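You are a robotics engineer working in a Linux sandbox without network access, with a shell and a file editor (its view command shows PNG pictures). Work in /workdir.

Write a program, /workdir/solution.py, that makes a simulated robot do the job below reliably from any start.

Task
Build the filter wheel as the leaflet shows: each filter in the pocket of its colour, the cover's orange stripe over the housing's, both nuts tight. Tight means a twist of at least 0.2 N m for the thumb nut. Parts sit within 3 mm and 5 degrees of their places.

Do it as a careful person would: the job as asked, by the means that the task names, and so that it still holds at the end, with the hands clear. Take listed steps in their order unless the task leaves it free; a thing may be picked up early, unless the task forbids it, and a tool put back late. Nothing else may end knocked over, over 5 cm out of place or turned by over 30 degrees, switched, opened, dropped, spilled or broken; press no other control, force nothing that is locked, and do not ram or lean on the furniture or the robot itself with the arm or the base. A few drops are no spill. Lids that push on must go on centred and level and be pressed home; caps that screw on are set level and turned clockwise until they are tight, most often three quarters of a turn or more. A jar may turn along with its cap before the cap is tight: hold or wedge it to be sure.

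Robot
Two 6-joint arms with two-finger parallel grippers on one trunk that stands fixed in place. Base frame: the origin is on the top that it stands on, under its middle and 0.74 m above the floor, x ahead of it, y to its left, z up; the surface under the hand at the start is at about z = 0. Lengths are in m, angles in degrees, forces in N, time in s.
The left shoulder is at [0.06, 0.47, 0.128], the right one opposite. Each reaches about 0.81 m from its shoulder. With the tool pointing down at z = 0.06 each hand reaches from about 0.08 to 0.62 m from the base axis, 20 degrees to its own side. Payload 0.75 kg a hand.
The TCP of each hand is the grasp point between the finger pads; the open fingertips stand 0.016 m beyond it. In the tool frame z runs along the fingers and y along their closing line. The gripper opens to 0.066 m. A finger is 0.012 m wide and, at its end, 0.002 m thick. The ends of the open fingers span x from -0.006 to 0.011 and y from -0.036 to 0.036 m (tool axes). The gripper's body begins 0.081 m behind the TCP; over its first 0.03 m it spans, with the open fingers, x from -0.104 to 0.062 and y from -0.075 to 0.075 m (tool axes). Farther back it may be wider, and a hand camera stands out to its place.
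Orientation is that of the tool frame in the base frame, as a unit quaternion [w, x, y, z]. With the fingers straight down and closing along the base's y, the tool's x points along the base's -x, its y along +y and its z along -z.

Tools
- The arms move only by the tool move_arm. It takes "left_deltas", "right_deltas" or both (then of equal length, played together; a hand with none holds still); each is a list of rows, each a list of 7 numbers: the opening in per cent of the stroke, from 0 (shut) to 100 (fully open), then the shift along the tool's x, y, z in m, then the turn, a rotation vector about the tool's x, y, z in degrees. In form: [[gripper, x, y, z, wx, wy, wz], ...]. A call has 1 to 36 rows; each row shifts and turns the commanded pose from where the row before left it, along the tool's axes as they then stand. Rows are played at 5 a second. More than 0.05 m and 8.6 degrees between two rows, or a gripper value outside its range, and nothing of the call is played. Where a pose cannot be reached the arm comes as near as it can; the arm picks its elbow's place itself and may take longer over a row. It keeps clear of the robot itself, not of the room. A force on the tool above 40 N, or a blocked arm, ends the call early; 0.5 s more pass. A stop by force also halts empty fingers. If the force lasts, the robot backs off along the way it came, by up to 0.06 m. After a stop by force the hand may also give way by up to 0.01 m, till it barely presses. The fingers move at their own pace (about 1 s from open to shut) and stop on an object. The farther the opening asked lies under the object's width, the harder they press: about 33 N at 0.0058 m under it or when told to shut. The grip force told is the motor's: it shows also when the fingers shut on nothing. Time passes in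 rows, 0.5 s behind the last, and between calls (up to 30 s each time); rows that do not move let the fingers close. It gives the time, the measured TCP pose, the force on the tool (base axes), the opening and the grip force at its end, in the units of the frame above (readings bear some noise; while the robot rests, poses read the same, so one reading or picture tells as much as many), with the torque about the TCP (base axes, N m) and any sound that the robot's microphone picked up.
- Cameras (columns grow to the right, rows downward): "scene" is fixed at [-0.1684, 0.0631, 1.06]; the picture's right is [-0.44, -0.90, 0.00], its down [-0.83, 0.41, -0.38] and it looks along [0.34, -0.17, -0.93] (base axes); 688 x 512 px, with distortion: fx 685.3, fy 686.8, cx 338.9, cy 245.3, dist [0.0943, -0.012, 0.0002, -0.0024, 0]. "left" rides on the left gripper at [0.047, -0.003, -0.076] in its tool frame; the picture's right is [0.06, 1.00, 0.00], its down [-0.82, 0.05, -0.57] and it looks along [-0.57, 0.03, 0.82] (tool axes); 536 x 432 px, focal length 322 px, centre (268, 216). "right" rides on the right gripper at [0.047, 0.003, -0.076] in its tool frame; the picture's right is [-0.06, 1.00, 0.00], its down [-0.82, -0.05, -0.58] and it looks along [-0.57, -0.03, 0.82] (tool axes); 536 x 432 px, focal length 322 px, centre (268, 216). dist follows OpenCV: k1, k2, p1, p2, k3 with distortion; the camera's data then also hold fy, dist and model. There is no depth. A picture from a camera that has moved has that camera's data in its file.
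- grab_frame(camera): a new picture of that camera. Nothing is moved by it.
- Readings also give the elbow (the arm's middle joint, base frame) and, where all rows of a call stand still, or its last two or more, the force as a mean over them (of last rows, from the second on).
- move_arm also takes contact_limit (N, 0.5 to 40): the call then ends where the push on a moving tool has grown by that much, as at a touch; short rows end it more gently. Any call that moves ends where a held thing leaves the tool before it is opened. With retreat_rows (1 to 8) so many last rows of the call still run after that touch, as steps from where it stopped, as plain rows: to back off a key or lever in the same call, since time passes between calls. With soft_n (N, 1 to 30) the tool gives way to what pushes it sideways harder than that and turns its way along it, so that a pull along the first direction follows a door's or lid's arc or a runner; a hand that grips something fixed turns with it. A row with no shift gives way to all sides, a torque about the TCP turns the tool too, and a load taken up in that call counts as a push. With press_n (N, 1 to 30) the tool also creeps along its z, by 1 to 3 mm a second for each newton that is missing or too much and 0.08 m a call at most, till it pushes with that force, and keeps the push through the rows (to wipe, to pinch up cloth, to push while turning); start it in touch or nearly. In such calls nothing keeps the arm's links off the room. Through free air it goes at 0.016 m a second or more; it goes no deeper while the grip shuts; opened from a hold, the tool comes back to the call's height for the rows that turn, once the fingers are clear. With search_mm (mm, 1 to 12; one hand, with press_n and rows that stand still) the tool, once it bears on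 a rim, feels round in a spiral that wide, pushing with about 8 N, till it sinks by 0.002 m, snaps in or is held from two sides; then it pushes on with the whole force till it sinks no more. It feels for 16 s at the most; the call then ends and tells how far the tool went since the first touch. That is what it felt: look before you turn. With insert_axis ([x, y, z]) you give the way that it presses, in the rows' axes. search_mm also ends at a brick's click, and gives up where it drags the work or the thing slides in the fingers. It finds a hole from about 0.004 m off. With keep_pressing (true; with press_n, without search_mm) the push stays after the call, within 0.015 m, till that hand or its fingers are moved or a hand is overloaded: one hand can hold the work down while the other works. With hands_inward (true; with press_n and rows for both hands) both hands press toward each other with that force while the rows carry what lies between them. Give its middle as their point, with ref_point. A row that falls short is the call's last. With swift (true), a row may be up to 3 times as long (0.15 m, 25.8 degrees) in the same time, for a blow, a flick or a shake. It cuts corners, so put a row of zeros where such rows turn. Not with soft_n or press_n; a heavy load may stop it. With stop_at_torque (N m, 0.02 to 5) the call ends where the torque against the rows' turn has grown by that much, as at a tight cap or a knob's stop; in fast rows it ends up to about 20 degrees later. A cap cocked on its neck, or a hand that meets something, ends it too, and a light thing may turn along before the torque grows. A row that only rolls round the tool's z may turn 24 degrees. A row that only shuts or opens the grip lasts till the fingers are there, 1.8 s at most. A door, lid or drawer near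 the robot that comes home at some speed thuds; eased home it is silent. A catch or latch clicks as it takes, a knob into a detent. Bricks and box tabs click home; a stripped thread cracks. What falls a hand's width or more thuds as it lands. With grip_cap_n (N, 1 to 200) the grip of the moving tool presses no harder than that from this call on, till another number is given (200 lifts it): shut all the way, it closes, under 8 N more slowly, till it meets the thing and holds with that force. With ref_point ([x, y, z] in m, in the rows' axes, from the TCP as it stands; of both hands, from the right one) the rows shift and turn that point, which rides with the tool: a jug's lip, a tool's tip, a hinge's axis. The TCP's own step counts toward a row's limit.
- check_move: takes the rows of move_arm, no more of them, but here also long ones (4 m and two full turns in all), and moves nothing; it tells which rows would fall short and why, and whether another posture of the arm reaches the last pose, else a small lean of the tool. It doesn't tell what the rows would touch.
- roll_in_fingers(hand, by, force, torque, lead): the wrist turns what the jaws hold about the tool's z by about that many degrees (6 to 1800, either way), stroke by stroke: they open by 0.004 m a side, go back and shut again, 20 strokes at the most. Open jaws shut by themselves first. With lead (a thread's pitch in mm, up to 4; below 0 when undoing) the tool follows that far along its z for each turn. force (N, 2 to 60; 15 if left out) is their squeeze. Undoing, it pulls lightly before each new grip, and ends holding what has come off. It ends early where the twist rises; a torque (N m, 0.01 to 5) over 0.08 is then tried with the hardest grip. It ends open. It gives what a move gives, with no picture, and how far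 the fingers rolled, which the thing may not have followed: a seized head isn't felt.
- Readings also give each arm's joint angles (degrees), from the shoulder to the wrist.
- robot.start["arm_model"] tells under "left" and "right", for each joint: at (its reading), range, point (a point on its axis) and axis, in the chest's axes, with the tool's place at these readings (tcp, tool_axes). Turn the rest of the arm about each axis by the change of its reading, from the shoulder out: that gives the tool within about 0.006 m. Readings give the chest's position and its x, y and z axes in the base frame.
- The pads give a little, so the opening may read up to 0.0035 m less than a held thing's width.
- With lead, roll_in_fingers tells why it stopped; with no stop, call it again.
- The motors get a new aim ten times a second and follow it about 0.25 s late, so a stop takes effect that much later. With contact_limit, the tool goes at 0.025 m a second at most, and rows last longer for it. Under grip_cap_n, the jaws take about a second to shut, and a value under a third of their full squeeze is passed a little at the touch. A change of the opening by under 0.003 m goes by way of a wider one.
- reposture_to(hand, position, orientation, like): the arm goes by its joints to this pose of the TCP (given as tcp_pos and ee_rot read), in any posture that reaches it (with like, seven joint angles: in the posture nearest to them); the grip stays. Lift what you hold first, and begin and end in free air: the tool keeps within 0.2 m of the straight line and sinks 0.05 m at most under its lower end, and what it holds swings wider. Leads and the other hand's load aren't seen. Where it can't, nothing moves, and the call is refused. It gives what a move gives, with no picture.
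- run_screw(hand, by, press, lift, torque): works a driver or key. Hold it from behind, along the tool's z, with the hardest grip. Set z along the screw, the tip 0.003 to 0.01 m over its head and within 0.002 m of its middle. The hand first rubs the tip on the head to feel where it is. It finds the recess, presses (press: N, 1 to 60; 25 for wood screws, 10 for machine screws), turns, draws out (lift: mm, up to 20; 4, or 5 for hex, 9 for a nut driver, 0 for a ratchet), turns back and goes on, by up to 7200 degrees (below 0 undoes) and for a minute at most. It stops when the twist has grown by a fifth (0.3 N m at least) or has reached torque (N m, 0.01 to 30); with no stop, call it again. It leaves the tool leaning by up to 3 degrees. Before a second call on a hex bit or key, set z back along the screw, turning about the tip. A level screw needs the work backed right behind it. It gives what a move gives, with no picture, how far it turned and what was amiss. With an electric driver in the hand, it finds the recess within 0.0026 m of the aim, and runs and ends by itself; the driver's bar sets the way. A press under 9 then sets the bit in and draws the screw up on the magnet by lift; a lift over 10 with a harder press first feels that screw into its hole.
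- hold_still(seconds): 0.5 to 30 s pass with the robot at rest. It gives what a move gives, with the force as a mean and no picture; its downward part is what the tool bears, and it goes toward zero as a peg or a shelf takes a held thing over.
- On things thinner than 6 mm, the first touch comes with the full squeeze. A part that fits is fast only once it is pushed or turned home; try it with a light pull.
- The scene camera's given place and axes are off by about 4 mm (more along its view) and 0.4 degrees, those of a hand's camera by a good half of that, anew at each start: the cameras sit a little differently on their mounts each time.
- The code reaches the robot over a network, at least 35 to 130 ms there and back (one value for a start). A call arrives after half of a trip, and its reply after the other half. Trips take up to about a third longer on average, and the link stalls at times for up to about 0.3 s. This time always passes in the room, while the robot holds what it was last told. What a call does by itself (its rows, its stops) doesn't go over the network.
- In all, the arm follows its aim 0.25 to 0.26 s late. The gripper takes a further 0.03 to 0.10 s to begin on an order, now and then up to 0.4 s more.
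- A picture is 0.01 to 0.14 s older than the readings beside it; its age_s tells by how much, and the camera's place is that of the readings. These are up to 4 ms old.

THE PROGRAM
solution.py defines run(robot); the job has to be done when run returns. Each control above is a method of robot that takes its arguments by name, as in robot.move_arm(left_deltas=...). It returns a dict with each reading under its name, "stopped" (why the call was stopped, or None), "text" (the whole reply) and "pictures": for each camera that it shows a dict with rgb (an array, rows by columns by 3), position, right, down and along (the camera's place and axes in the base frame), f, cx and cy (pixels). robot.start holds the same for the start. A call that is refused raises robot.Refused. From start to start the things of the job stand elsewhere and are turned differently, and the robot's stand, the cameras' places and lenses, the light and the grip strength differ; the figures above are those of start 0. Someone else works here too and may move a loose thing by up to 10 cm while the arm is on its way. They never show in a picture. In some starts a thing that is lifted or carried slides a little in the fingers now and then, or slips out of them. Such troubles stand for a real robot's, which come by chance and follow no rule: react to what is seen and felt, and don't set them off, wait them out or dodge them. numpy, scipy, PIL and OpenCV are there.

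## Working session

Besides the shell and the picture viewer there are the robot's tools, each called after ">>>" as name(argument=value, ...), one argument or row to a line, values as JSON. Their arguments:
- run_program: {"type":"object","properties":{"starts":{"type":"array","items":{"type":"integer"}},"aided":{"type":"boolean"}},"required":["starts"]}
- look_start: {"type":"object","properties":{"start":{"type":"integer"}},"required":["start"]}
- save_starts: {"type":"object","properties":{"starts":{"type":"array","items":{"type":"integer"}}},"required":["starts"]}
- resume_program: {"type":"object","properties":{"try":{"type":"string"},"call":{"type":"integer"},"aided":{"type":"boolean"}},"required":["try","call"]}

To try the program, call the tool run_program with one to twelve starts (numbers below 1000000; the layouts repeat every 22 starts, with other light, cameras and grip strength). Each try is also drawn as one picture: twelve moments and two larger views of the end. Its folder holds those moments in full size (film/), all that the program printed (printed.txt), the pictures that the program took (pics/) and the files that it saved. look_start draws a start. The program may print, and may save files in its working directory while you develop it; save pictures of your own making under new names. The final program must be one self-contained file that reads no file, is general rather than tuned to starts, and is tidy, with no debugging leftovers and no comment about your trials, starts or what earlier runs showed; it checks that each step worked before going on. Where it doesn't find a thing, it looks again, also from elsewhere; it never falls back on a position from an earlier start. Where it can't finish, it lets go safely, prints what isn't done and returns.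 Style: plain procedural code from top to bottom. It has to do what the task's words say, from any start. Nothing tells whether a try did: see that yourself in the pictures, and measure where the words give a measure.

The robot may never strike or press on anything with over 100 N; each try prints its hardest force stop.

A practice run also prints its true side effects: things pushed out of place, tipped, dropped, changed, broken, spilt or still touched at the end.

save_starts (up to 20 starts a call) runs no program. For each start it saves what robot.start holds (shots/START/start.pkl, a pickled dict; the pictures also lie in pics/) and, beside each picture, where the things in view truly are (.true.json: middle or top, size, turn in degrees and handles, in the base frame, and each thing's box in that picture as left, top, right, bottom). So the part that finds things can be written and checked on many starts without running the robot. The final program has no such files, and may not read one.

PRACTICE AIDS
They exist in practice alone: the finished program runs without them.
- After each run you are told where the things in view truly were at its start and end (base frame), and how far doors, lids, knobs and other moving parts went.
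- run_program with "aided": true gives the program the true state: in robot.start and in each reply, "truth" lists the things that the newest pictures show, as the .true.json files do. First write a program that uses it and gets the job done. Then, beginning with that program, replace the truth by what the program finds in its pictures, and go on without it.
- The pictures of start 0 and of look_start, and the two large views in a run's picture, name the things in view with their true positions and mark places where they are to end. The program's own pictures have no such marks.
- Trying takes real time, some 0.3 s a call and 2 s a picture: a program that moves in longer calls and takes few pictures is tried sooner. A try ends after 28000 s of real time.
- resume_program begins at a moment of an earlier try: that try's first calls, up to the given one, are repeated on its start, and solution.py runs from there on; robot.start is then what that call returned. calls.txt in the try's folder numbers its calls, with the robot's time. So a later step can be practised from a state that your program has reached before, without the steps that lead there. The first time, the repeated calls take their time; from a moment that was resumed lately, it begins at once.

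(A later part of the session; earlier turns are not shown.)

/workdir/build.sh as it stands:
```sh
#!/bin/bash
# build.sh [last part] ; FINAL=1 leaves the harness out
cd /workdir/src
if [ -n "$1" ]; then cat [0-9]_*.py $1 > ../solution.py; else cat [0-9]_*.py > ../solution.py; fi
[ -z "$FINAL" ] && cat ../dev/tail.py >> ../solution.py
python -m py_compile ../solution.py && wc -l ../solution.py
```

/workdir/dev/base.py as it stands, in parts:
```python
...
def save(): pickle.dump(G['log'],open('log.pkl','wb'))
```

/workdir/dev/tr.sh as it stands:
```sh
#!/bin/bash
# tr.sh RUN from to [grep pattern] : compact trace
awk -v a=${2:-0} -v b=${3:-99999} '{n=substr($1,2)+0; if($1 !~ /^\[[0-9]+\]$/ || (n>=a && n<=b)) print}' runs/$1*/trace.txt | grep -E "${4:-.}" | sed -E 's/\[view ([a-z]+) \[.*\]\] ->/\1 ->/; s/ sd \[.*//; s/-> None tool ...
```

>>> run_program(
  starts=[5500,5501,5502,5503,5504,5505,5506,5507,5508,5509,5510,5511],
  aided=false,
)

```text
start 5500: the program ran to its end; ended at 895 s after 432 calls; force stops 0; side effects: none; picture: runs/035_start5500/film.png
truly, at the start (base frame, m): filter disc middle [0.29, 0.213, 0.012], turned -83.0 degrees; red filter middle [0.338, -0.104, 0.009], turned 142.0 degrees; yellow filter middle [0.156, -0.155, 0.009], turned 135.0 degrees; green filter middle [0.092, 0.298, 0.009], turned -122.0 degrees; blue filter middle [0.073, -0.139, 0.009], turned 7.0 degrees; purple filter middle [0.087, 0.173, 0.009], turned 139.0 degrees; clear cover middle [0.263, -0.341, 0.011], turned 157.0 degrees; thumb nut middle [0.015, 0.09, 0.008], turned -22.0 degrees; thumb nut middle [0.145, 0.182, 0.008], turned -180.0 degrees; leaflet middle [0.523, -0.057, 0.133], turned -85.0 degrees
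truly, at the end (base frame, m): filter disc middle [0.225, 0.02, 0.023], turned -89.0 degrees; red filter middle [0.267, 0.021, 0.023], turned 92.0 degrees; yellow filter middle [0.238, -0.019, 0.023], turned -10.0 degrees; green filter middle [0.192, -0.005, 0.023], turned 174.0 degrees; blue filter middle [0.191, 0.045, 0.023], turned 84.0 degrees; purple filter middle [0.238, 0.06, 0.023], turned -68.0 degrees; clear cover middle [0.224, 0.021, 0.043], turned -90.0 degrees; thumb nut middle [0.165, 0.08, 0.045], turned -146.0 degrees; thumb nut middle [0.285, -0.04, 0.045], turned 48.0 degrees; leaflet middle [0.523, -0.057, 0.133], turned -85.0 degrees
The filter wheel is built.

start 5501: the program ran to its end; ended at 1069 s after 547 calls; force stops 1, the hardest at 42 N; side effects: none; picture: runs/035_start5501/film.png
truly, at the start (base frame, m): filter disc middle [0.32, 0.191, 0.012], turned -100.0 degrees; red filter middle [0.127, -0.357, 0.009], turned -92.0 degrees; yellow filter middle [0.32, -0.442, 0.009], turned -1.0 degrees; green filter middle [0.246, 0.323, 0.009], turned -158.0 degrees; blue filter middle [0.161, -0.208, 0.009], turned -87.0 degrees; purple filter middle [0.036, 0.191, 0.009], turned 64.0 degrees; clear cover middle [0.326, -0.265, 0.011], turned 6.0 degrees; thumb nut middle [0.168, 0.005, 0.008], turned 16.0 degrees; thumb nut middle [0.186, 0.053, 0.008], turned -4.0 degrees
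truly, at the end (base frame, m): filter disc middle [0.275, -0.03, 0.023], turned -91.0 degrees; red filter middle [0.317, -0.03, 0.023], turned -153.0 degrees; yellow filter middle [0.287, -0.07, 0.023], turned -84.0 degrees; green filter middle [0.241, -0.054, 0.023], turned 98.0 degrees; blue filter middle [0.241, -0.005, 0.023], turned -107.0 degrees; purple filter middle [0.288, 0.009, 0.023], turned -134.0 degrees; clear cover middle [0.274, -0.03, 0.043], turned -90.0 degrees; thumb nut middle [0.335, -0.09, 0.045], turned 138.0 degrees; thumb nut middle [0.215, 0.03, 0.045], turned -63.0 degrees
The filter wheel is built.

start 5502: the program ran to its end; ended at 942 s after 475 calls; force stops 0; side effects: none; picture: runs/035_start5502/film.png
truly, at the start (base frame, m): filter disc middle [0.481, 0.321, 0.012], turned -55.0 degrees; red filter middle [0.098, -0.32, 0.009], turned -16.0 degrees; yellow filter middle [0.218, -0.135, 0.009], turned 32.0 degrees; green filter middle [0.252, 0.182, 0.009], turned -66.0 degrees; blue filter middle [0.232, -0.384, 0.009], turned -111.0 degrees; purple filter middle [0.39, 0.196, 0.009], turned -29.0 degrees; clear cover middle [0.366, -0.224, 0.011], turned -163.0 degrees; thumb nut middle [0.141, 0.132, 0.008], turned 17.0 degrees; thumb nut middle [0.334, 0.199, 0.008], turned 66.0 degrees; leaflet middle [0.629, -0.038, 0.133], turned -97.0 degrees
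truly, at the end (base frame, m): filter disc middle [0.275, 0.02, 0.023], turned -90.0 degrees; red filter middle [0.317, 0.019, 0.023], turned -87.0 degrees; yellow filter middle [0.288, -0.02, 0.023], turned -98.0 degrees; green filter middle [0.241, -0.004, 0.023], turned -150.0 degrees; blue filter middle [0.241, 0.045, 0.023], turned 4.0 degrees; purple filter middle [0.288, 0.059, 0.023], turned 84.0 degrees; clear cover middle [0.275, 0.021, 0.043], turned -90.0 degrees; thumb nut middle [0.215, 0.08, 0.045], turned 34.0 degrees; thumb nut middle [0.335, -0.04, 0.045], turned 140.0 degrees
The filter wheel is built.

start 5503: the program ran to its end; ended at 929 s after 452 calls; force stops 0; side effects: none; picture: runs/035_start5503/film.png
truly, at the start (base frame, m): filter disc middle [0.287, 0.159, 0.012], turned 73.0 degrees; red filter middle [0.089, -0.326, 0.009], turned 20.0 degrees; yellow filter middle [0.306, -0.196, 0.009], turned -100.0 degrees; blue filter middle [0.12, -0.109, 0.009], turned 159.0 degrees; purple filter middle [0.065, 0.141, 0.009], turned -178.0 degrees; clear cover middle [0.342, -0.356, 0.011], turned -92.0 degrees; thumb nut middle [0.085, 0.047, 0.008], turned -108.0 degrees; thumb nut middle [0.224, 0.286, 0.008], turned 111.0 degrees; leaflet middle [0.571, -0.048, 0.133], turned -92.0 degrees
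truly, at the end (base frame, m): filter disc middle [0.275, -0.03, 0.023], turned -90.0 degrees; red filter middle [0.317, -0.029, 0.023], turned -60.0 degrees; yellow filter middle [0.288, -0.069, 0.023], turned 43.0 degrees; green filter middle [0.241, -0.054, 0.023], turned 136.0 degrees; blue filter middle [0.241, -0.005, 0.023], turned -54.0 degrees; purple filter middle [0.288, 0.01, 0.023], turned -5.0 degrees; clear cover middle [0.275, -0.029, 0.043], turned -90.0 degrees; thumb nut middle [0.335, -0.09, 0.045], turned -35.0 degrees; thumb nut middle [0.215, 0.03, 0.045], turned 101.0 degrees
The filter wheel is built.

start 5504: the program ran to its end; ended at 940 s after 474 calls; force stops 0; side effects: none; picture: runs/035_start5504/film.png
truly, at the start (base frame, m): filter disc middle [0.215, 0.21, 0.012], turned -46.0 degrees; red filter middle [0.336, 0.243, 0.009], turned -86.0 degrees; yellow filter middle [0.104, 0.037, 0.009], turned 18.0 degrees; green filter middle [0.205, 0.417, 0.009], turned -114.0 degrees; blue filter middle [0.182, -0.16, 0.009], turned 119.0 degrees; purple filter middle [0.247, 0.354, 0.009], turned 43.0 degrees; clear cover middle [0.37, -0.204, 0.011], turned -91.0 degrees; thumb nut middle [0.379, 0.36, 0.008], turned 115.0 degrees; thumb nut middle [0.421, 0.29, 0.008], turned 138.0 degrees; leaflet middle [0.621, 0.154, 0.133], turned -105.0 degrees
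truly, at the end (base frame, m): filter disc middle [0.275, 0.07, 0.023], turned -90.0 degrees; red filter middle [0.317, 0.07, 0.023], turned -99.0 degrees; yellow filter middle [0.288, 0.03, 0.023], turned 29.0 degrees; green filter middle [0.241, 0.045, 0.023], turned 121.0 degrees; blue filter middle [0.241, 0.095, 0.023], turned -88.0 degrees; purple filter middle [0.288, 0.109, 0.023], turned 146.0 degrees; clear cover middle [0.275, 0.069, 0.043], turned -90.0 degrees; thumb nut middle [0.335, 0.01, 0.045], turned -62.0 degrees; thumb nut middle [0.215, 0.13, 0.045], turned 104.0 degrees; leaflet middle [0.621, 0.154, 0.133], turned -105.0 degrees
The filter wheel is built.

start 5505: the program ran to its end; ended at 818 s after 414 calls; force stops 0; side effects: none; picture: runs/035_start5505/film.png
truly, at the start (base frame, m): filter disc middle [0.379, 0.121, 0.012], turned 93.0 degrees; red filter middle [0.114, -0.155, 0.009], turned 72.0 degrees; yellow filter middle [0.111, -0.272, 0.009], turned 40.0 degrees; green filter middle [0.164, 0.207, 0.009], turned -53.0 degrees; blue filter middle [0.105, -0.353, 0.009], turned -117.0 degrees; purple filter middle [0.268, 0.243, 0.009], turned 36.0 degrees; clear cover middle [0.364, -0.356, 0.011], turned 95.0 degrees; thumb nut middle [0.166, 0.083, 0.008], turned 56.0 degrees; thumb nut middle [0.237, 0.18, 0.008], turned 87.0 degrees
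truly, at the end (base frame, m): filter disc middle [0.275, -0.03, 0.023], turned -90.0 degrees; red filter middle [0.317, -0.03, 0.023], turned -10.0 degrees; yellow filter middle [0.287, -0.07, 0.023], turned -113.0 degrees; green filter middle [0.241, -0.054, 0.023], turned -132.0 degrees; blue filter middle [0.241, -0.005, 0.023], turned -47.0 degrees; purple filter middle [0.288, 0.01, 0.023], turned 156.0 degrees; clear cover middle [0.274, -0.029, 0.043], turned -90.0 degrees; thumb nut middle [0.335, -0.09, 0.045], turned 97.0 degrees; thumb nut middle [0.215, 0.03, 0.045], turned 82.0 degrees
The filter wheel is built.

start 5506: the program ran to its end; ended at 1020 s after 528 calls; force stops 0; side effects: none; picture: runs/035_start5506/film.png
truly, at the start (base frame, m): filter disc middle [0.342, 0.146, 0.012], turned 15.0 degrees; red filter middle [0.177, -0.364, 0.009], turned 162.0 degrees; yellow filter middle [0.093, -0.072, 0.009], turned -93.0 degrees; green filter middle [0.09, 0.2, 0.009], turned -19.0 degrees; blue filter middle [0.354, -0.145, 0.009], turned -93.0 degrees; purple filter middle [0.473, 0.259, 0.009], turned -63.0 degrees; clear cover middle [0.315, -0.316, 0.011], turned -163.0 degrees; thumb nut middle [0.155, 0.316, 0.008], turned -149.0 degrees; thumb nut middle [0.155, -0.066, 0.008], turned -156.0 degrees; leaflet middle [0.6, -0.069, 0.133], turned -90.0 degrees
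truly, at the end (base frame, m): filter disc middle [0.275, -0.03, 0.023], turned -91.0 degrees; red filter middle [0.317, -0.031, 0.023], turned 120.0 degrees; yellow filter middle [0.287, -0.07, 0.023], turned 113.0 degrees; green filter middle [0.241, -0.054, 0.023], turned -83.0 degrees; blue filter middle [0.242, -0.005, 0.023], turned -30.0 degrees; purple filter middle [0.289, 0.009, 0.023], turned 40.0 degrees; clear cover middle [0.275, -0.029, 0.043], turned -90.0 degrees; thumb nut middle [0.215, 0.03, 0.045], turned -161.0 degrees; thumb nut middle [0.335, -0.09, 0.045], turned 140.0 degrees
The filter wheel is built.

start 5507: the program ran to its end; ended at 871 s after 430 calls; force stops 0; side effects: none; picture: runs/035_start5507/film.png
truly, at the start (base frame, m): filter disc middle [0.416, 0.085, 0.012], turned -76.0 degrees; red filter middle [0.087, -0.301, 0.009], turned 5.0 degrees; yellow filter middle [0.159, -0.167, 0.009], turned -87.0 degrees; green filter middle [0.297, 0.205, 0.009], turned -154.0 degrees; blue filter middle [0.271, -0.421, 0.009], turned 0.0 degrees; purple filter middle [0.172, 0.373, 0.009], turned -141.0 degrees; clear cover middle [0.323, -0.201, 0.011], turned -67.0 degrees; thumb nut middle [0.167, 0.031, 0.008], turned -110.0 degrees; thumb nut middle [0.387, 0.273, 0.008], turned 44.0 degrees; leaflet middle [0.625, -0.025, 0.133], turned -87.0 degrees
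truly, at the end (base frame, m): filter disc middle [0.275, -0.03, 0.023], turned -90.0 degrees; red filter middle [0.317, -0.03, 0.023], turned -76.0 degrees; yellow filter middle [0.288, -0.07, 0.023], turned 131.0 degrees; green filter middle [0.241, -0.055, 0.023], turned 111.0 degrees; blue filter middle [0.241, -0.006, 0.023], turned 133.0 degrees; purple filter middle [0.288, 0.01, 0.023], turned -26.0 degrees; clear cover middle [0.275, -0.029, 0.043], turned -90.0 degrees; thumb nut middle [0.335, -0.09, 0.045], turned 8.0 degrees; thumb nut middle [0.215, 0.03, 0.045], turned 15.0 degrees
The filter wheel is built.

start 5508: the program ran to its end; ended at 802 s after 381 calls; force stops 0; side effects: none; picture: runs/035_start5508/film.png
truly, at the start (base frame, m): filter disc middle [0.3, 0.182, 0.012], turned -122.0 degrees; red filter middle [0.236, -0.342, 0.009], turned -40.0 degrees; yellow filter middle [0.055, -0.175, 0.009], turned -117.0 degrees; green filter middle [0.02, 0.099, 0.009], turned -169.0 degrees; blue filter middle [0.277, -0.272, 0.009], turned 140.0 degrees; purple filter middle [0.416, 0.007, 0.009], turned 156.0 degrees; clear cover middle [0.401, -0.192, 0.011], turned 0.0 degrees; thumb nut middle [0.082, 0.018, 0.008], turned -149.0 degrees; thumb nut middle [0.327, 0.309, 0.008], turned -37.0 degrees; leaflet middle [0.619, 0.066, 0.133], turned -93.0 degrees
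truly, at the end (base frame, m): filter disc middle [0.275, 0.02, 0.023], turned -89.0 degrees; red filter middle [0.317, 0.021, 0.023], turned -79.0 degrees; yellow filter middle [0.289, -0.019, 0.023], turned 81.0 degrees; green filter middle [0.242, -0.005, 0.023], turned -6.0 degrees; blue filter middle [0.241, 0.044, 0.023], turned -115.0 degrees; purple filter middle [0.288, 0.06, 0.023], turned -72.0 degrees; clear cover middle [0.275, 0.021, 0.043], turned -90.0 degrees; thumb nut middle [0.215, 0.08, 0.045], turned 158.0 degrees; thumb nut middle [0.335, -0.04, 0.045], turned 20.0 degrees
The filter wheel is built.

start 5509: the program ran to its end; ended at 929 s after 465 calls; force stops 0; side effects: none; picture: runs/035_start5509/film.png
truly, at the start (base frame, m): filter disc middle [0.334, 0.16, 0.012], turned -162.0 degrees; red filter middle [0.188, -0.427, 0.009], turned -179.0 degrees; yellow filter middle [0.134, -0.363, 0.009], turned 51.0 degrees; green filter middle [0.195, 0.214, 0.009], turned -163.0 degrees; blue filter middle [0.064, -0.186, 0.009], turned -83.0 degrees; purple filter middle [0.224, 0.28, 0.009], turned 24.0 degrees; clear cover middle [0.322, -0.226, 0.011], turned -30.0 degrees; thumb nut middle [0.334, 0.321, 0.008], turned -26.0 degrees; thumb nut middle [0.278, 0.287, 0.008], turned -177.0 degrees; leaflet middle [0.613, -0.043, 0.133], turned -83.0 degrees
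truly, at the end (base frame, m): filter disc middle [0.275, -0.03, 0.023], turned -89.0 degrees; red filter middle [0.317, -0.03, 0.023], turned 160.0 degrees; yellow filter middle [0.288, -0.069, 0.023], turned 90.0 degrees; green filter middle [0.242, -0.055, 0.023], turned 113.0 degrees; blue filter middle [0.241, -0.005, 0.023], turned -29.0 degrees; purple filter middle [0.288, 0.01, 0.023], turned 147.0 degrees; clear cover middle [0.274, -0.029, 0.043], turned -90.0 degrees; thumb nut middle [0.215, 0.03, 0.045], turned -62.0 degrees; thumb nut middle [0.335, -0.09, 0.045], turned -100.0 degrees
The filter wheel is built.

start 5510: the program ran to its end; ended at 860 s after 410 calls; force stops 0; side effects: none; picture: runs/035_start5510/film.png
truly, at the start (base frame, m): filter disc middle [0.363, 0.11, 0.012], turned -155.0 degrees; red filter middle [0.381, -0.057, 0.009], turned -102.0 degrees; yellow filter middle [0.174, -0.169, 0.009], turned 12.0 degrees; green filter middle [0.25, 0.339, 0.009], turned 107.0 degrees; blue filter middle [0.105, -0.29, 0.009], turned -155.0 degrees; purple filter middle [0.21, 0.23, 0.009], turned -26.0 degrees; clear cover middle [0.339, -0.367, 0.011], turned -41.0 degrees; thumb nut middle [0.225, 0.117, 0.008], turned 154.0 degrees; thumb nut middle [0.132, 0.009, 0.008], turned 153.0 degrees
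truly, at the end (base frame, m): filter disc middle [0.275, -0.03, 0.023], turned -90.0 degrees; red filter middle [0.317, -0.029, 0.023], turned 78.0 degrees; yellow filter middle [0.288, -0.069, 0.023], turned -129.0 degrees; green filter middle [0.241, -0.054, 0.023], turned -9.0 degrees; blue filter middle [0.241, -0.005, 0.023], turned -90.0 degrees; purple filter middle [0.288, 0.01, 0.023], turned 106.0 degrees; clear cover middle [0.274, -0.03, 0.043], turned -90.0 degrees; thumb nut middle [0.215, 0.03, 0.045], turned 151.0 degrees; thumb nut middle [0.335, -0.09, 0.045], turned -175.0 degrees
The filter wheel is built.

start 5511: the program ran to its end; ended at 931 s after 441 calls; force stops 0; side effects: none; picture: runs/035_start5511/film.png
truly, at the start (base frame, m): filter disc middle [0.339, 0.166, 0.012], turned -142.0 degrees; red filter middle [0.036, -0.254, 0.009], turned 27.0 degrees; yellow filter middle [0.127, -0.28, 0.009], turned 19.0 degrees; green filter middle [0.344, 0.365, 0.009], turned 71.0 degrees; blue filter middle [0.031, -0.197, 0.009], turned -18.0 degrees; purple filter middle [0.202, 0.271, 0.009], turned -106.0 degrees; clear cover middle [0.306, -0.317, 0.011], turned 54.0 degrees; thumb nut middle [0.064, 0.172, 0.008], turned 87.0 degrees; thumb nut middle [0.096, 0.252, 0.008], turned -103.0 degrees; leaflet middle [0.555, -0.056, 0.133], turned -94.0 degrees
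truly, at the end (base frame, m): filter disc middle [0.225, 0.02, 0.023], turned -89.0 degrees; red filter middle [0.267, 0.02, 0.023], turned -73.0 degrees; yellow filter middle [0.238, -0.02, 0.023], turned -124.0 degrees; green filter middle [0.192, -0.005, 0.023], turned -53.0 degrees; blue filter middle [0.191, 0.044, 0.023], turned 27.0 degrees; purple filter middle [0.238, 0.06, 0.023], turned 18.0 degrees; clear cover middle [0.224, 0.02, 0.043], turned -90.0 degrees; thumb nut middle [0.165, 0.08, 0.045], turned 114.0 degrees; thumb nut middle [0.285, -0.04, 0.045], turned 136.0 degrees
The filter wheel is built.
```

```bash
cd /workdir && ls runs/035_start5501 && ls runs/035_start5501/pics | wc -l && head -c 1500 runs/035_start5501/calls.txt && echo ... && grep -n -i -E "stop|force|left the|slip" runs/035_start5501/calls.txt | cut -c1-220 | head -60; cat dev/torq.py; cat dev/sum.sh
```

```text
calls.txt
film
film.png
pics
printed.txt
solution.py
170
1 2.0 s move_arm
2 2.1 s grab_frame
3 5.7 s move_arm
4 5.8 s grab_frame
5 7.9 s move_arm
6 9.5 s move_arm
7 9.6 s grab_frame
8 15.4 s move_arm
9 15.5 s grab_frame
10 22.7 s move_arm
11 22.7 s grab_frame
12 28.8 s move_arm
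13 28.9 s grab_frame
14 36.0 s move_arm
15 36.1 s grab_frame
16 43.8 s move_arm
17 48.9 s move_arm
18 48.9 s grab_frame
19 56.0 s move_arm
20 56.1 s grab_frame
21 62.0 s move_arm
22 62.1 s grab_frame
23 69.2 s move_arm
24 69.3 s grab_frame
25 70.4 s check_move
26 70.5 s check_move
27 77.8 s move_arm
28 77.8 s grab_frame
29 80.7 s move_arm
30 82.5 s move_arm
31 82.6 s grab_frame
32 84.7 s move_arm
33 86.4 s move_arm
34 88.2 s move_arm
35 90.0 s move_arm
36 91.8 s move_arm
37 93.8 s move_arm
38 95.2 s move_arm
39 96.7 s move_arm
40 99.8 s move_arm
41 101.5 s move_arm
42 103.5 s move_arm
43 103.5 s grab_frame
44 105.6 s move_arm
45 107.4 s move_arm
46 109.2 s move_arm
47 110.9 s move_arm
48 114.1 s move_arm
49 114.2 s grab_frame
50 116.5 s move_arm
51 118.3 s move_arm
52 118.3 s grab_frame
53 119.1 s check_move
54 119.2 s check_move
55 119.3 s check_move
56 119.4 s check_move
57 119.5 s check_move
58 124.3 s move_arm
59 124.5 s check_move
60 128.7 s move_arm
61 128.7 s grab_frame
62 130.9 s move_arm
63 132.7 s move_arm
64 132.8 s grab_frame
65 134.7 s move_arm
66 136.7 s move_arm
67 138.0 s move_arm
68 139.6 s move_arm
69 143.8 s move_arm
70 145.6 s move_arm
71 147.3 s move_arm
72 147.4 s grab_frame
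73 149.4 s move_arm
74 151.1 s move_arm
75 152.9 s move_arm
76...
import sys, glob, pickle, numpy as np
for run in sorted(glob.glob(f'/workdir/runs/{sys.argv[1]}_*')):
    f = open(run + '/log.pkl', 'rb'); free, seqs, cur, fo = [], [], [], []
    while True:
        try: name, kw, r = pickle.load(f)
        except EOFError: break
        if name != 'move_arm' or isinstance(r, str): continue
        hand = 'left' if 'left_deltas' in kw else 'right'; rows = np.array(kw[hand + '_deltas'])
        tz = r[hand + '_torque'][2]
        if 'stop_at_torque' in kw and not r['stopped']: free.append(tz)
        if len(rows) == 3 and abs(rows[0, 6] - 1) < 1e-6 and rows[0, 0] == 0: cur.append(tz); fo.append(r[hand+'_finger_force'])
        elif cur: seqs.append(cur); cur = []
    print(run[-4:], 'free', np.round(np.percentile(free, (0, 50, 100)), 2), 'grip', round(np.median(fo)), '|', ' ; '.join(f'n={len(s)} top=' + ','.join(f'{v:.2f}' for v in sorted(s)[-3:]) for s in seqs))
#!/bin/bash
# sum.sh RUNPREFIX : the hitches in each run
for d in runs/$1*; do r=$(basename $d); echo "== $r $(tail -2 $d/printed.txt | tr '\n' ' ')"
W=150 dev/tr.sh $r 0 99999 'pick_up.*False|set_down.*False|confirm.*None|## put_back|REFUSED|settle .* False|regrip.*False|choose_grip.*None|tighten.*->.*False|left the tool|passed its limit|out of reach|Traceback|shift_up \[[a-z]+ -[0-9.]+ 3\].*part<\S+ \S+ (1[7-9]|2[0-9]|3[6-9]|4[89]|5[0-9])\.' | sed -E 's/ grip\((left|right) cost=([0-9.]+) yaw=([0-9]+) lean=(\S+) from=<(\S+) (\S+) .*/ \1 c\2 y\3 l\4 (\5 \6) False/; s/tool<.*//; s/move_arm stopped in row//' | cut -c1-90 | head -${2:-8}; done
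```

View /workdir/runs/035_start5501/film.png

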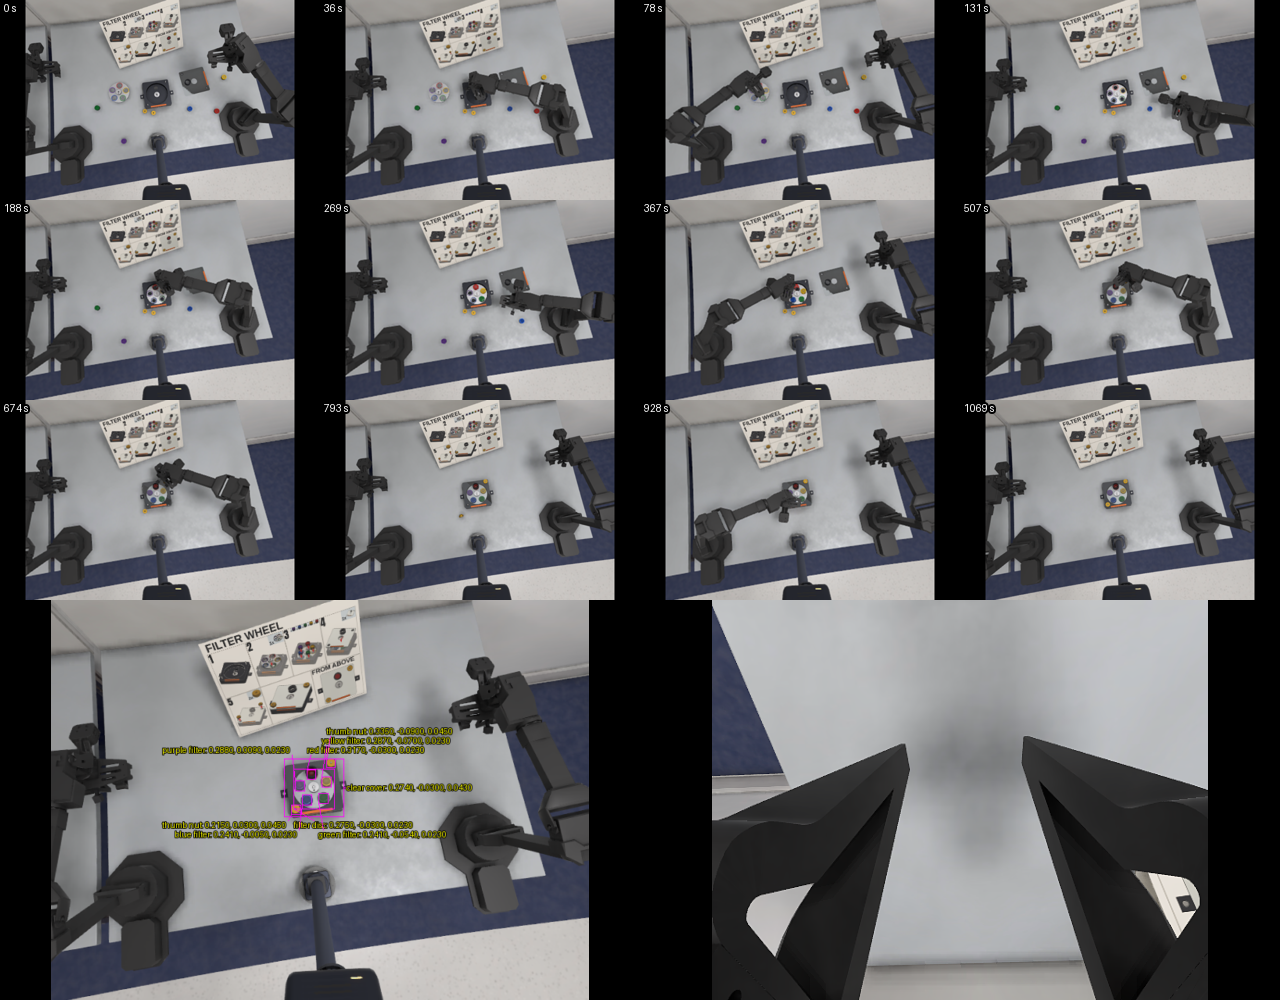

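```bash
cd /workdir && ls runs/035_start5501/pics | grep png | tail -32 | tr '\n' ' '; echo; awk '$2>640 && $2<900' runs/035_start5501/calls.txt | awk '{printf "%s:%s:%s ", $1,$2,substr($4,1,1)}'; ls dev
```

```text
255_right.png 261_right.png 263_right.png 273_right.png 276_right.png 279_right.png 285_right.png 289_right.png 300_right.png 307_right.png 310_right.png 397_left.png 400_left.png 408_left.png 412_left.png 416_left.png 420_left.png 427_left.png 433_left.png 435_left.png 443_left.png 448_left.png 458_left.png 464_left.png 468_scene.png 472_left.png 489_left.png 506_left.png 508_left.png 517_left.png 525_left.png 528_left.png 
324:641.1:m 325:642.4:m 326:645.6:m 327:647.4:m 328:649.2:m 329:650.8:m 330:652.1:m 331:658.4:m 332:659.5:m 333:660.7:m 334:662.0:m 335:663.1:m 336:664.3:m 337:665.4:m 338:666.6:m 339:667.8:m 340:669.0:m 341:670.2:m 342:671.3:m 343:672.5:m 344:673.7:m 345:675.0:m 346:681.2:m 347:681.3:c 348:681.4:c 349:685.6:m 350:685.7:g 351:689.0:m 352:690.7:m 353:690.8:g 354:692.7:m 355:694.5:m 356:696.5:m 357:697.7:m 358:699.2:m 359:701.0:m 360:702.8:m 361:702.8:g 362:704.8:m 363:706.5:m 364:708.5:m 365:708.6:g 366:710.2:m 367:712.2:m 368:712.3:g 369:714.6:m 370:716.4:m 371:718.1:m 372:718.2:g 373:720.9:m 374:722.6:m 375:724.4:m 376:726.2:m 377:728.0:m 378:730.1:m 379:730.2:g 380:732.9:m 381:734.6:m 382:736.2:c 383:736.3:c 384:738.7:m 385:738.7:g 386:742.3:m 387:742.4:g 388:744.3:m 389:746.3:m 390:747.7:m 391:749.2:m 392:751.2:m 393:753.0:m 394:753.1:g 395:755.3:m 396:757.1:m 397:758.9:m 398:760.6:m 399:760.7:g 400:763.0:m 401:764.7:m 402:766.5:m 403:768.3:m 404:770.0:m 405:771.8:m 406:773.6:m 407:775.6:m 408:777.4:m 409:777.5:g 410:778.9:m 411:780.7:m 412:782.1:c 413:782.2:c 414:785.8:m 415:785.8:g 416:791.4:m 417:793.0:m 418:793.0:g 419:794.1:c 420:794.2:c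 421:800.3:m 422:800.3:g 423:802.3:c 424:802.4:c 425:804.8:m 426:806.6:m 427:808.4:m 428:810.3:m 429:811.5:m 430:813.1:m 431:819.1:m 432:820.9:m 433:823.3:m 434:825.3:m 435:827.0:m 436:827.7:c 437:827.8:c 438:829.4:m 439:829.5:g 440:831.5:c 441:831.6:c 442:834.0:m 443:835.8:m 444:837.8:m 445:839.1:m 446:840.7:m 447:844.3:m 448:846.1:m 449:848.4:m 450:850.4:m 451:852.2:m 452:852.9:c 453:853.0:c 454:855.6:m 455:855.7:g 456:859.1:m 457:859.2:g 458:861.2:m 459:862.9:m 460:864.9:m 461:866.3:m 462:867.8:m 463:871.0:m 464:872.8:m 465:874.6:m 466:874.7:g 467:876.6:m 468:878.4:m 469:880.1:m 470:881.9:m 471:883.6:m 472:885.6:m 473:885.7:g 474:887.8:m 475:889.6:m 476:889.6:g 477:895.2:m 478:896.2:m 479:898.0:m 480:899.5:m __pycache__
ba.py
base.py
build_x.sh
cal.py
cal2.py
col.py
data.py
drift.py
dumpnuts.py
f1.py
f1s.py
fallen_model.py
fallen_test.py
fallen_test2.py
fallen_test3.py
fing.py
fing2.py
fing3.py
fits_020_start1100.pkl
fits_020_start1101.pkl
fits_020_start1103.pkl
fits_020_start1104.pkl
fits_020_start1105.pkl
fits_020_start1106.pkl
fits_020_start1107.pkl
fits_020_start1108.pkl
geo2.py
geo3.py
geo_h.py
geo_h2.py
geo_p.py
grab.py
h1.py
inserts.py
kin.py
leanmap.py
lint.py
loads.py
loads2.py
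mont.py
mounts.py
nutsheet.py
nutview.py
nutviews
rect.py
replay.py
resume.txt
shell.py
slides.py
sum.sh
t1.py
tail.py
torq.py
torq2.py
tr.sh
views.pkl
vis.py
```

```bash
cd /workdir && python - <<'E'
from PIL import Image, ImageDraw
import glob
fs=sorted(glob.glob('runs/035_start5501/pics/*.png'))
fs=[f for f in fs if int(f.split('/')[-1][:3])>=397]
W,H=322,259
sheet=Image.new('RGB',(W*5,H*((len(fs)+4)//5)))
for i,f in enumerate(fs):
    im=Image.open(f).convert('RGB').resize((W,H)); ImageDraw.Draw(im).text((4,4),f.split('/')[-1],fill=(255,0,0))
    sheet.paste(im,(W*(i%5),H*(i//5)))
sheet.save('view/s5501.png'); print(sheet.size)
E
```

```text
(1610, 1295)
```

View /workdir/view/s5501.png

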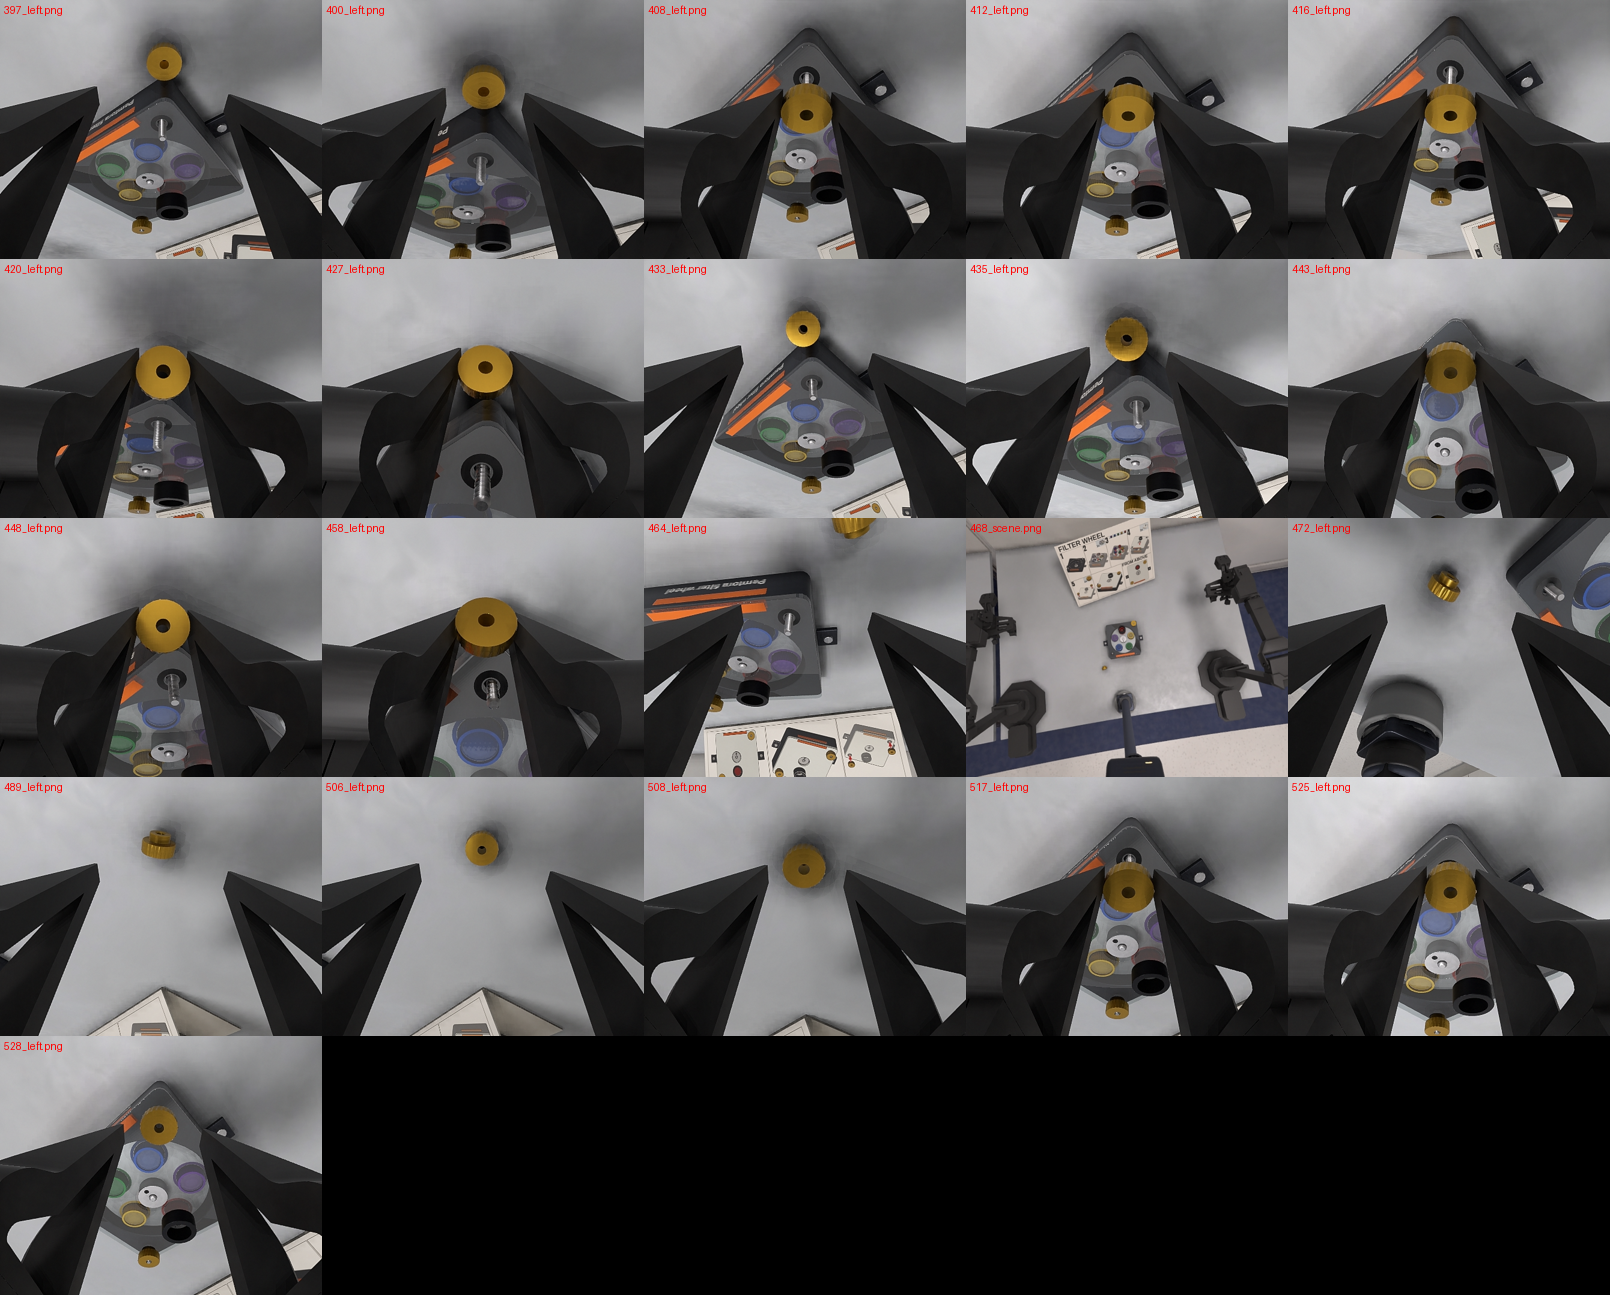

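```bash
cd /workdir && ./build.sh && cat dev/tail.py && cat dev/tr.sh
```

```text
1631 ../solution.py


# ======================= development harness =======================
import pickle as _pk, os as _os, time as _time, traceback as _tb
np.set_printoptions(precision=2, suppress=True, linewidth=200)
_LOG = []
class _Proxy:
    def __init__(s, robot):
        s._r = robot; s.start = robot.start; s.Refused = robot.Refused; s.n = 0; s.last = robot.start
        s.old = []
        if robot.start['clock'] > 0:
            import glob
            run, n = open('/workdir/dev/resume.txt').read().split(); run = glob.glob(f'/workdir/runs/{run}*')[0]
            s.start = _pk.load(open(run + '/start.pkl', 'rb')); f = open(run + '/log.pkl', 'rb'); s.old = [_pk.load(f) for _ in range(int(n))]
        _pk.dump(s.start, open('start.pkl', 'wb')); s.f = open('log.pkl', 'wb'); s.t = open('trace.txt', 'w')
    def __getattr__(s, name):
        def call(**kw):
            try:
                if s.n < len(s.old):
                    assert s.old[s.n][0] == name, ('diverged', s.n, name, s.old[s.n][0])
                    r = s.old[s.n][2]
                    if isinstance(r, str): raise s.Refused(r)
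                else: r = getattr(s._r, name)(**kw)
            except s.Refused as e:
                s.n += 1; _pk.dump((name, kw, str(e)), s.f); s.f.flush(); note('REFUSED', name, str(e)[:300]); raise
            s.n += 1; _pk.dump((name, kw, r), s.f); s.f.flush()
            if 'truth' in r and r['truth']: s.truth = r['truth']
            if r.get('stopped') or name not in ('move_arm', 'grab_frame', 'check_move') or 'out of reach' in r['text'] and name != 'check_move':
                note('   >', name, r.get('stopped'), '|', ' / '.join(l for l in r['text'].split('\n') if not l.startswith(('left_', 'right_', 'chest', 'left joints', 'right joints')))[:400])
            return r
        return call
def note(*a):
    r = job.robot; print(f'[{r.n}]', *a, file=r.t, flush=True)
_fit0 = fit
DRAW = {}
def fit(view, frame, model, leeway, expected=None, reaches=(8, 5, 3, 2, 2)):
    f = _fit0(view, frame, model, leeway, expected, reaches)
    import sys
    who = sys._getframe(1).f_code.co_name
    d = difference(frame if expected is None else expected, f.pose)
    if hasattr(job, 'robot'):
        if who not in ('best_fit', '<listcomp>', 'spot_striped', 'fit_fingers'): note('  fit', who, f'n={f.count} share={f.share:.2f}', 'at', f.pose[:3, 3], f'yaw={yaw_of(f.pose)/DEG:.1f} tilt={tilt_of(f.pose)/DEG:.1f}', 'moved', d[:3], d[3:] / DEG, 'sd', np.sqrt(np.diag(f.covariance))[:3])
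        if DRAW.get('on'): DRAW.setdefault('fits', []).append((job.robot.n, who, view.image, view.free.copy(), _draw_points(view, f.pose, model))); DRAW.setdefault('raw', []).append((job.robot.n, who, SimpleNamespace(**vars(view)), f.pose))
    return f
def _draw_points(view, frame, model):
    o, px, nr = in_picture(view, frame, model)
    if len(o) == 0: return px, np.zeros(0)
    t, s = find_edges(view, px, nr, o[:, 9:], 2)
    return px, np.where(s > 2.5, np.abs(((t - px) * nr).sum(1)), -1)
_settle0 = settle
def settle(hand, goal, tolerance):
    n = job.robot.n; ok = _settle0(hand, goal, tolerance); d = difference(goal, tool_pose(hand))
    note('  settle', hand, ok, 'calls', job.robot.n - n, 'goal', goal[:3, 3], 'miss', d[:3], d[3:] / DEG)
    return ok
def _brief(a):
    if isinstance(a, np.ndarray) and a.shape == (4, 4): return f'<{a[0,3]:.1f} {a[1,3]:.1f} {a[2,3]:.1f} y{yaw_of(a)/DEG:.1f} t{tilt_of(a)/DEG:.1f}>'
    if isinstance(a, SimpleNamespace):
        if hasattr(a, 'image'): return 'view'
        if hasattr(a, 'share'): return f'fit{_brief(a.pose)} n={a.count} s={a.share:.2f}'
        if hasattr(a, 'cost'): return f'grip({a.hand} cost={a.cost:.1f} yaw={a.yaw/DEG:.0f} lean={a.lean/DEG:.0f} from={_brief(a.place)} seat={_brief(a.seat)})'
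        return '..'
    if isinstance(a, list) and len(a) > 20: return f'[{len(a)} items]'
    if isinstance(a, (list, tuple)): return '[' + ' '.join(_brief(b) for b in a) + ']'
    if isinstance(a, (float, np.floating)): return f'{a:.2f}'
    return str(a)
def _state(hand):
    arm = job.arms[hand]; t = tool_pose(hand); r = job.reply
    return f'tool{_brief(t)} op={read_opening(hand):.1f} F={r[hand+"_force"]} Tz={r[hand+"_torque"][2]}' + (f' held={arm.load.pose[:3,3]} part{_brief(t @ arm.load.pose)}' if arm.load else '')
def _wrap(name, before=False, extra=None):
    f0 = globals()[name]
    def f(*a, **k):
        if before and hasattr(job, 'arms'): note('##', name, _brief(a), f't={job.reply.get("clock")}')
        r = f0(*a, **k)
        if hasattr(job, 'arms'): note('=', name, _brief(a), '->', _brief(r), extra(*a) if extra else '')
        return r
    globals()[name] = f
for _n in ('install', 'tighten', 'put_back', 'calibrate'): _wrap(_n, True)
for _n in ('choose_grip', 'free_spot', 'confirm', 'fit_part', 'pick_up', 'set_down', 'sits_well', 'fit_fingers', 'strays', 'within_reach') :
    if _n in globals() and _n != 'spot_disc': _wrap(_n)
for _n in ('shift_up', 'check_load', 'roll', 'regrip', 'set_opening'): _wrap(_n, False, lambda h, *a: _state(h))
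_wrap('survey', False, lambda *a: _brief(job.loose))
_wrap('learn_offsets', False, lambda *a: f'{_brief(housing_pose())} {job.errors[:12]/DEG}')
_run0 = run
def run(robot):
    try: _run0(robot if type(robot).__name__ == 'Fake' else _Proxy(robot))
    except Exception: print(_tb.format_exc()); note(_tb.format_exc())
    print('calls', job.robot.n, 'clock', job.reply.get('clock'), 'cpu', round(_time.process_time(), 1))
#!/bin/bash
# tr.sh RUN from to [grep pattern] : compact trace
awk -v a=${2:-0} -v b=${3:-99999} '{n=substr($1,2)+0; if($1 !~ /^\[[0-9]+\]$/ || (n>=a && n<=b)) print}' runs/$1*/trace.txt | grep -E "${4:-.}" | sed -E 's/\[view ([a-z]+) \[.*\]\] ->/\1 ->/; s/ sd \[.*//; s/-> None tool/tool/; s/= //; s/ +/ /g; s/move_arm None \| clock: [0-9.]+ \/ //; s/approached as far as the arm can: //' | cut -c1-${W:-190}
```

>>> run_program(
  starts=[5501],
  aided=true,
)

```text
start 5501: the program ran to its end; ended at 844 s after 413 calls; force stops 0; side effects: none; picture: runs/036_start5501/film.png
truly, at the start (base frame, m): filter disc middle [0.32, 0.191, 0.012], turned -100.0 degrees; red filter middle [0.127, -0.357, 0.009], turned -92.0 degrees; yellow filter middle [0.32, -0.442, 0.009], turned -1.0 degrees; green filter middle [0.246, 0.323, 0.009], turned -158.0 degrees; blue filter middle [0.161, -0.208, 0.009], turned -87.0 degrees; purple filter middle [0.036, 0.191, 0.009], turned 64.0 degrees; clear cover middle [0.326, -0.265, 0.011], turned 6.0 degrees; thumb nut middle [0.168, 0.005, 0.008], turned 16.0 degrees; thumb nut middle [0.186, 0.053, 0.008], turned -4.0 degrees
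truly, at the end (base frame, m): filter disc middle [0.275, -0.03, 0.023], turned -91.0 degrees; red filter middle [0.317, -0.03, 0.023], turned -154.0 degrees; yellow filter middle [0.288, -0.07, 0.023], turned -85.0 degrees; green filter middle [0.241, -0.054, 0.023], turned 97.0 degrees; blue filter middle [0.241, -0.006, 0.023], turned -13.0 degrees; purple filter middle [0.288, 0.009, 0.023], turned -134.0 degrees; clear cover middle [0.274, -0.029, 0.043], turned -90.0 degrees; thumb nut middle [0.335, -0.09, 0.045], turned 135.0 degrees; thumb nut middle [0.215, 0.03, 0.045], turned -27.0 degrees
The filter wheel is built.
calls 413 clock 844.1 cpu 35.6
```

```bash
cd /workdir && cat > solution.py <<'E'
def run(robot):
    print(robot.start["text"])
    for thing in robot.start.get("truth") or []:
        if "nut" in str(thing): print(thing)
E
```

```text
(no output)
```

>>> resume_program(
  try="035_start5501",
  call=408,
  aided=true,
)

```text
start 5501: the program ran to its end; ended at 778 s after 0 calls; force stops 1, the hardest at 40 N; side effects: fw nut1 is still touched; fw cover is still touched; picture: runs/037_start5501/film.png
truly, at the start (base frame, m): filter disc middle [0.32, 0.191, 0.012], turned -100.0 degrees; red filter middle [0.127, -0.357, 0.009], turned -92.0 degrees; yellow filter middle [0.32, -0.442, 0.009], turned -1.0 degrees; green filter middle [0.246, 0.323, 0.009], turned -158.0 degrees; blue filter middle [0.161, -0.208, 0.009], turned -87.0 degrees; purple filter middle [0.036, 0.191, 0.009], turned 64.0 degrees; clear cover middle [0.326, -0.265, 0.011], turned 6.0 degrees; thumb nut middle [0.168, 0.005, 0.008], turned 16.0 degrees; thumb nut middle [0.186, 0.053, 0.008], turned -4.0 degrees
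truly, at the end (base frame, m): filter disc middle [0.275, -0.03, 0.023], turned -92.0 degrees; yellow filter middle [0.287, -0.07, 0.023], turned -84.0 degrees; green filter middle [0.167, 0.269, 0.009], turned -161.0 degrees; blue filter middle [0.161, -0.208, 0.009], turned -87.0 degrees; clear cover middle [0.276, -0.031, 0.043], turned -90.0 degrees; thumb nut middle [0.335, -0.09, 0.046], turned 152.0 degrees; thumb nut middle [0.191, 0.051, 0.029], turned 3.0 degrees; leaflet middle [0.607, -0.014, 0.133], turned -78.0 degrees
clock: 778.4
left_tcp_pos: [0.1992, 0.0429, 0.039]
left_ee_rot: [-0.164, 0.407, 0.898, 0.039]
left_force: [-1.3, 2.1, -0.1]
left_torque: [-0.09, -0.09, 0.04]
left_opening: 0.0246
left_finger_force: 30.4
left_joint angles: [67.8, 36.2, 0.0, 74.7, 9.5, 86.1, 16.9]
left_elbow: [0.143, 0.261, 0.3368]
right_tcp_pos: [0.1768, -0.4038, 0.2197]
right_ee_rot: [0.026, 0.234, 0.971, 0.05]
right_force: [-0.5, 0.4, -0.1]
right_torque: [0.0, 0.01, 0.01]
right_opening: 0.0399
right_finger_force: 0.0
right_joint angles: [25.9, -48.1, 0.0, 129.4, 2.5, 92.7, 53.1]
right_elbow: [-0.1041, -0.552, 0.3744]
left joints allow a turn about the tool's z of: [190.0, -150.0]
chest position: [0.0001, -0.0, 0.1278]
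chest axes: [[1.0, 0.0, 0.0], [0.0, 1.0, 0.0], [0.0, 0.0, 1.0]]
stops so far: 1, the hardest at 40 N
stopped in row 6 (left hand): the force on the tool changed by as much as was asked; the commanded pose now lies on the row's line, as far along as the tool got
{'name': 'thumb nut', 'centre': [0.335, -0.09, 0.046], 'size': [0.026, 0.026, 0.015], 'yaw': 152.0, 'tilt': 0, 'foot_top_z': [0.038, 0.053]}
{'name': 'thumb nut', 'centre': [0.191, 0.051, 0.029], 'size': [0.026, 0.026, 0.015], 'yaw': 3.0, 'tilt': 54, 'foot_top_z': [0.01, 0.049]}
```

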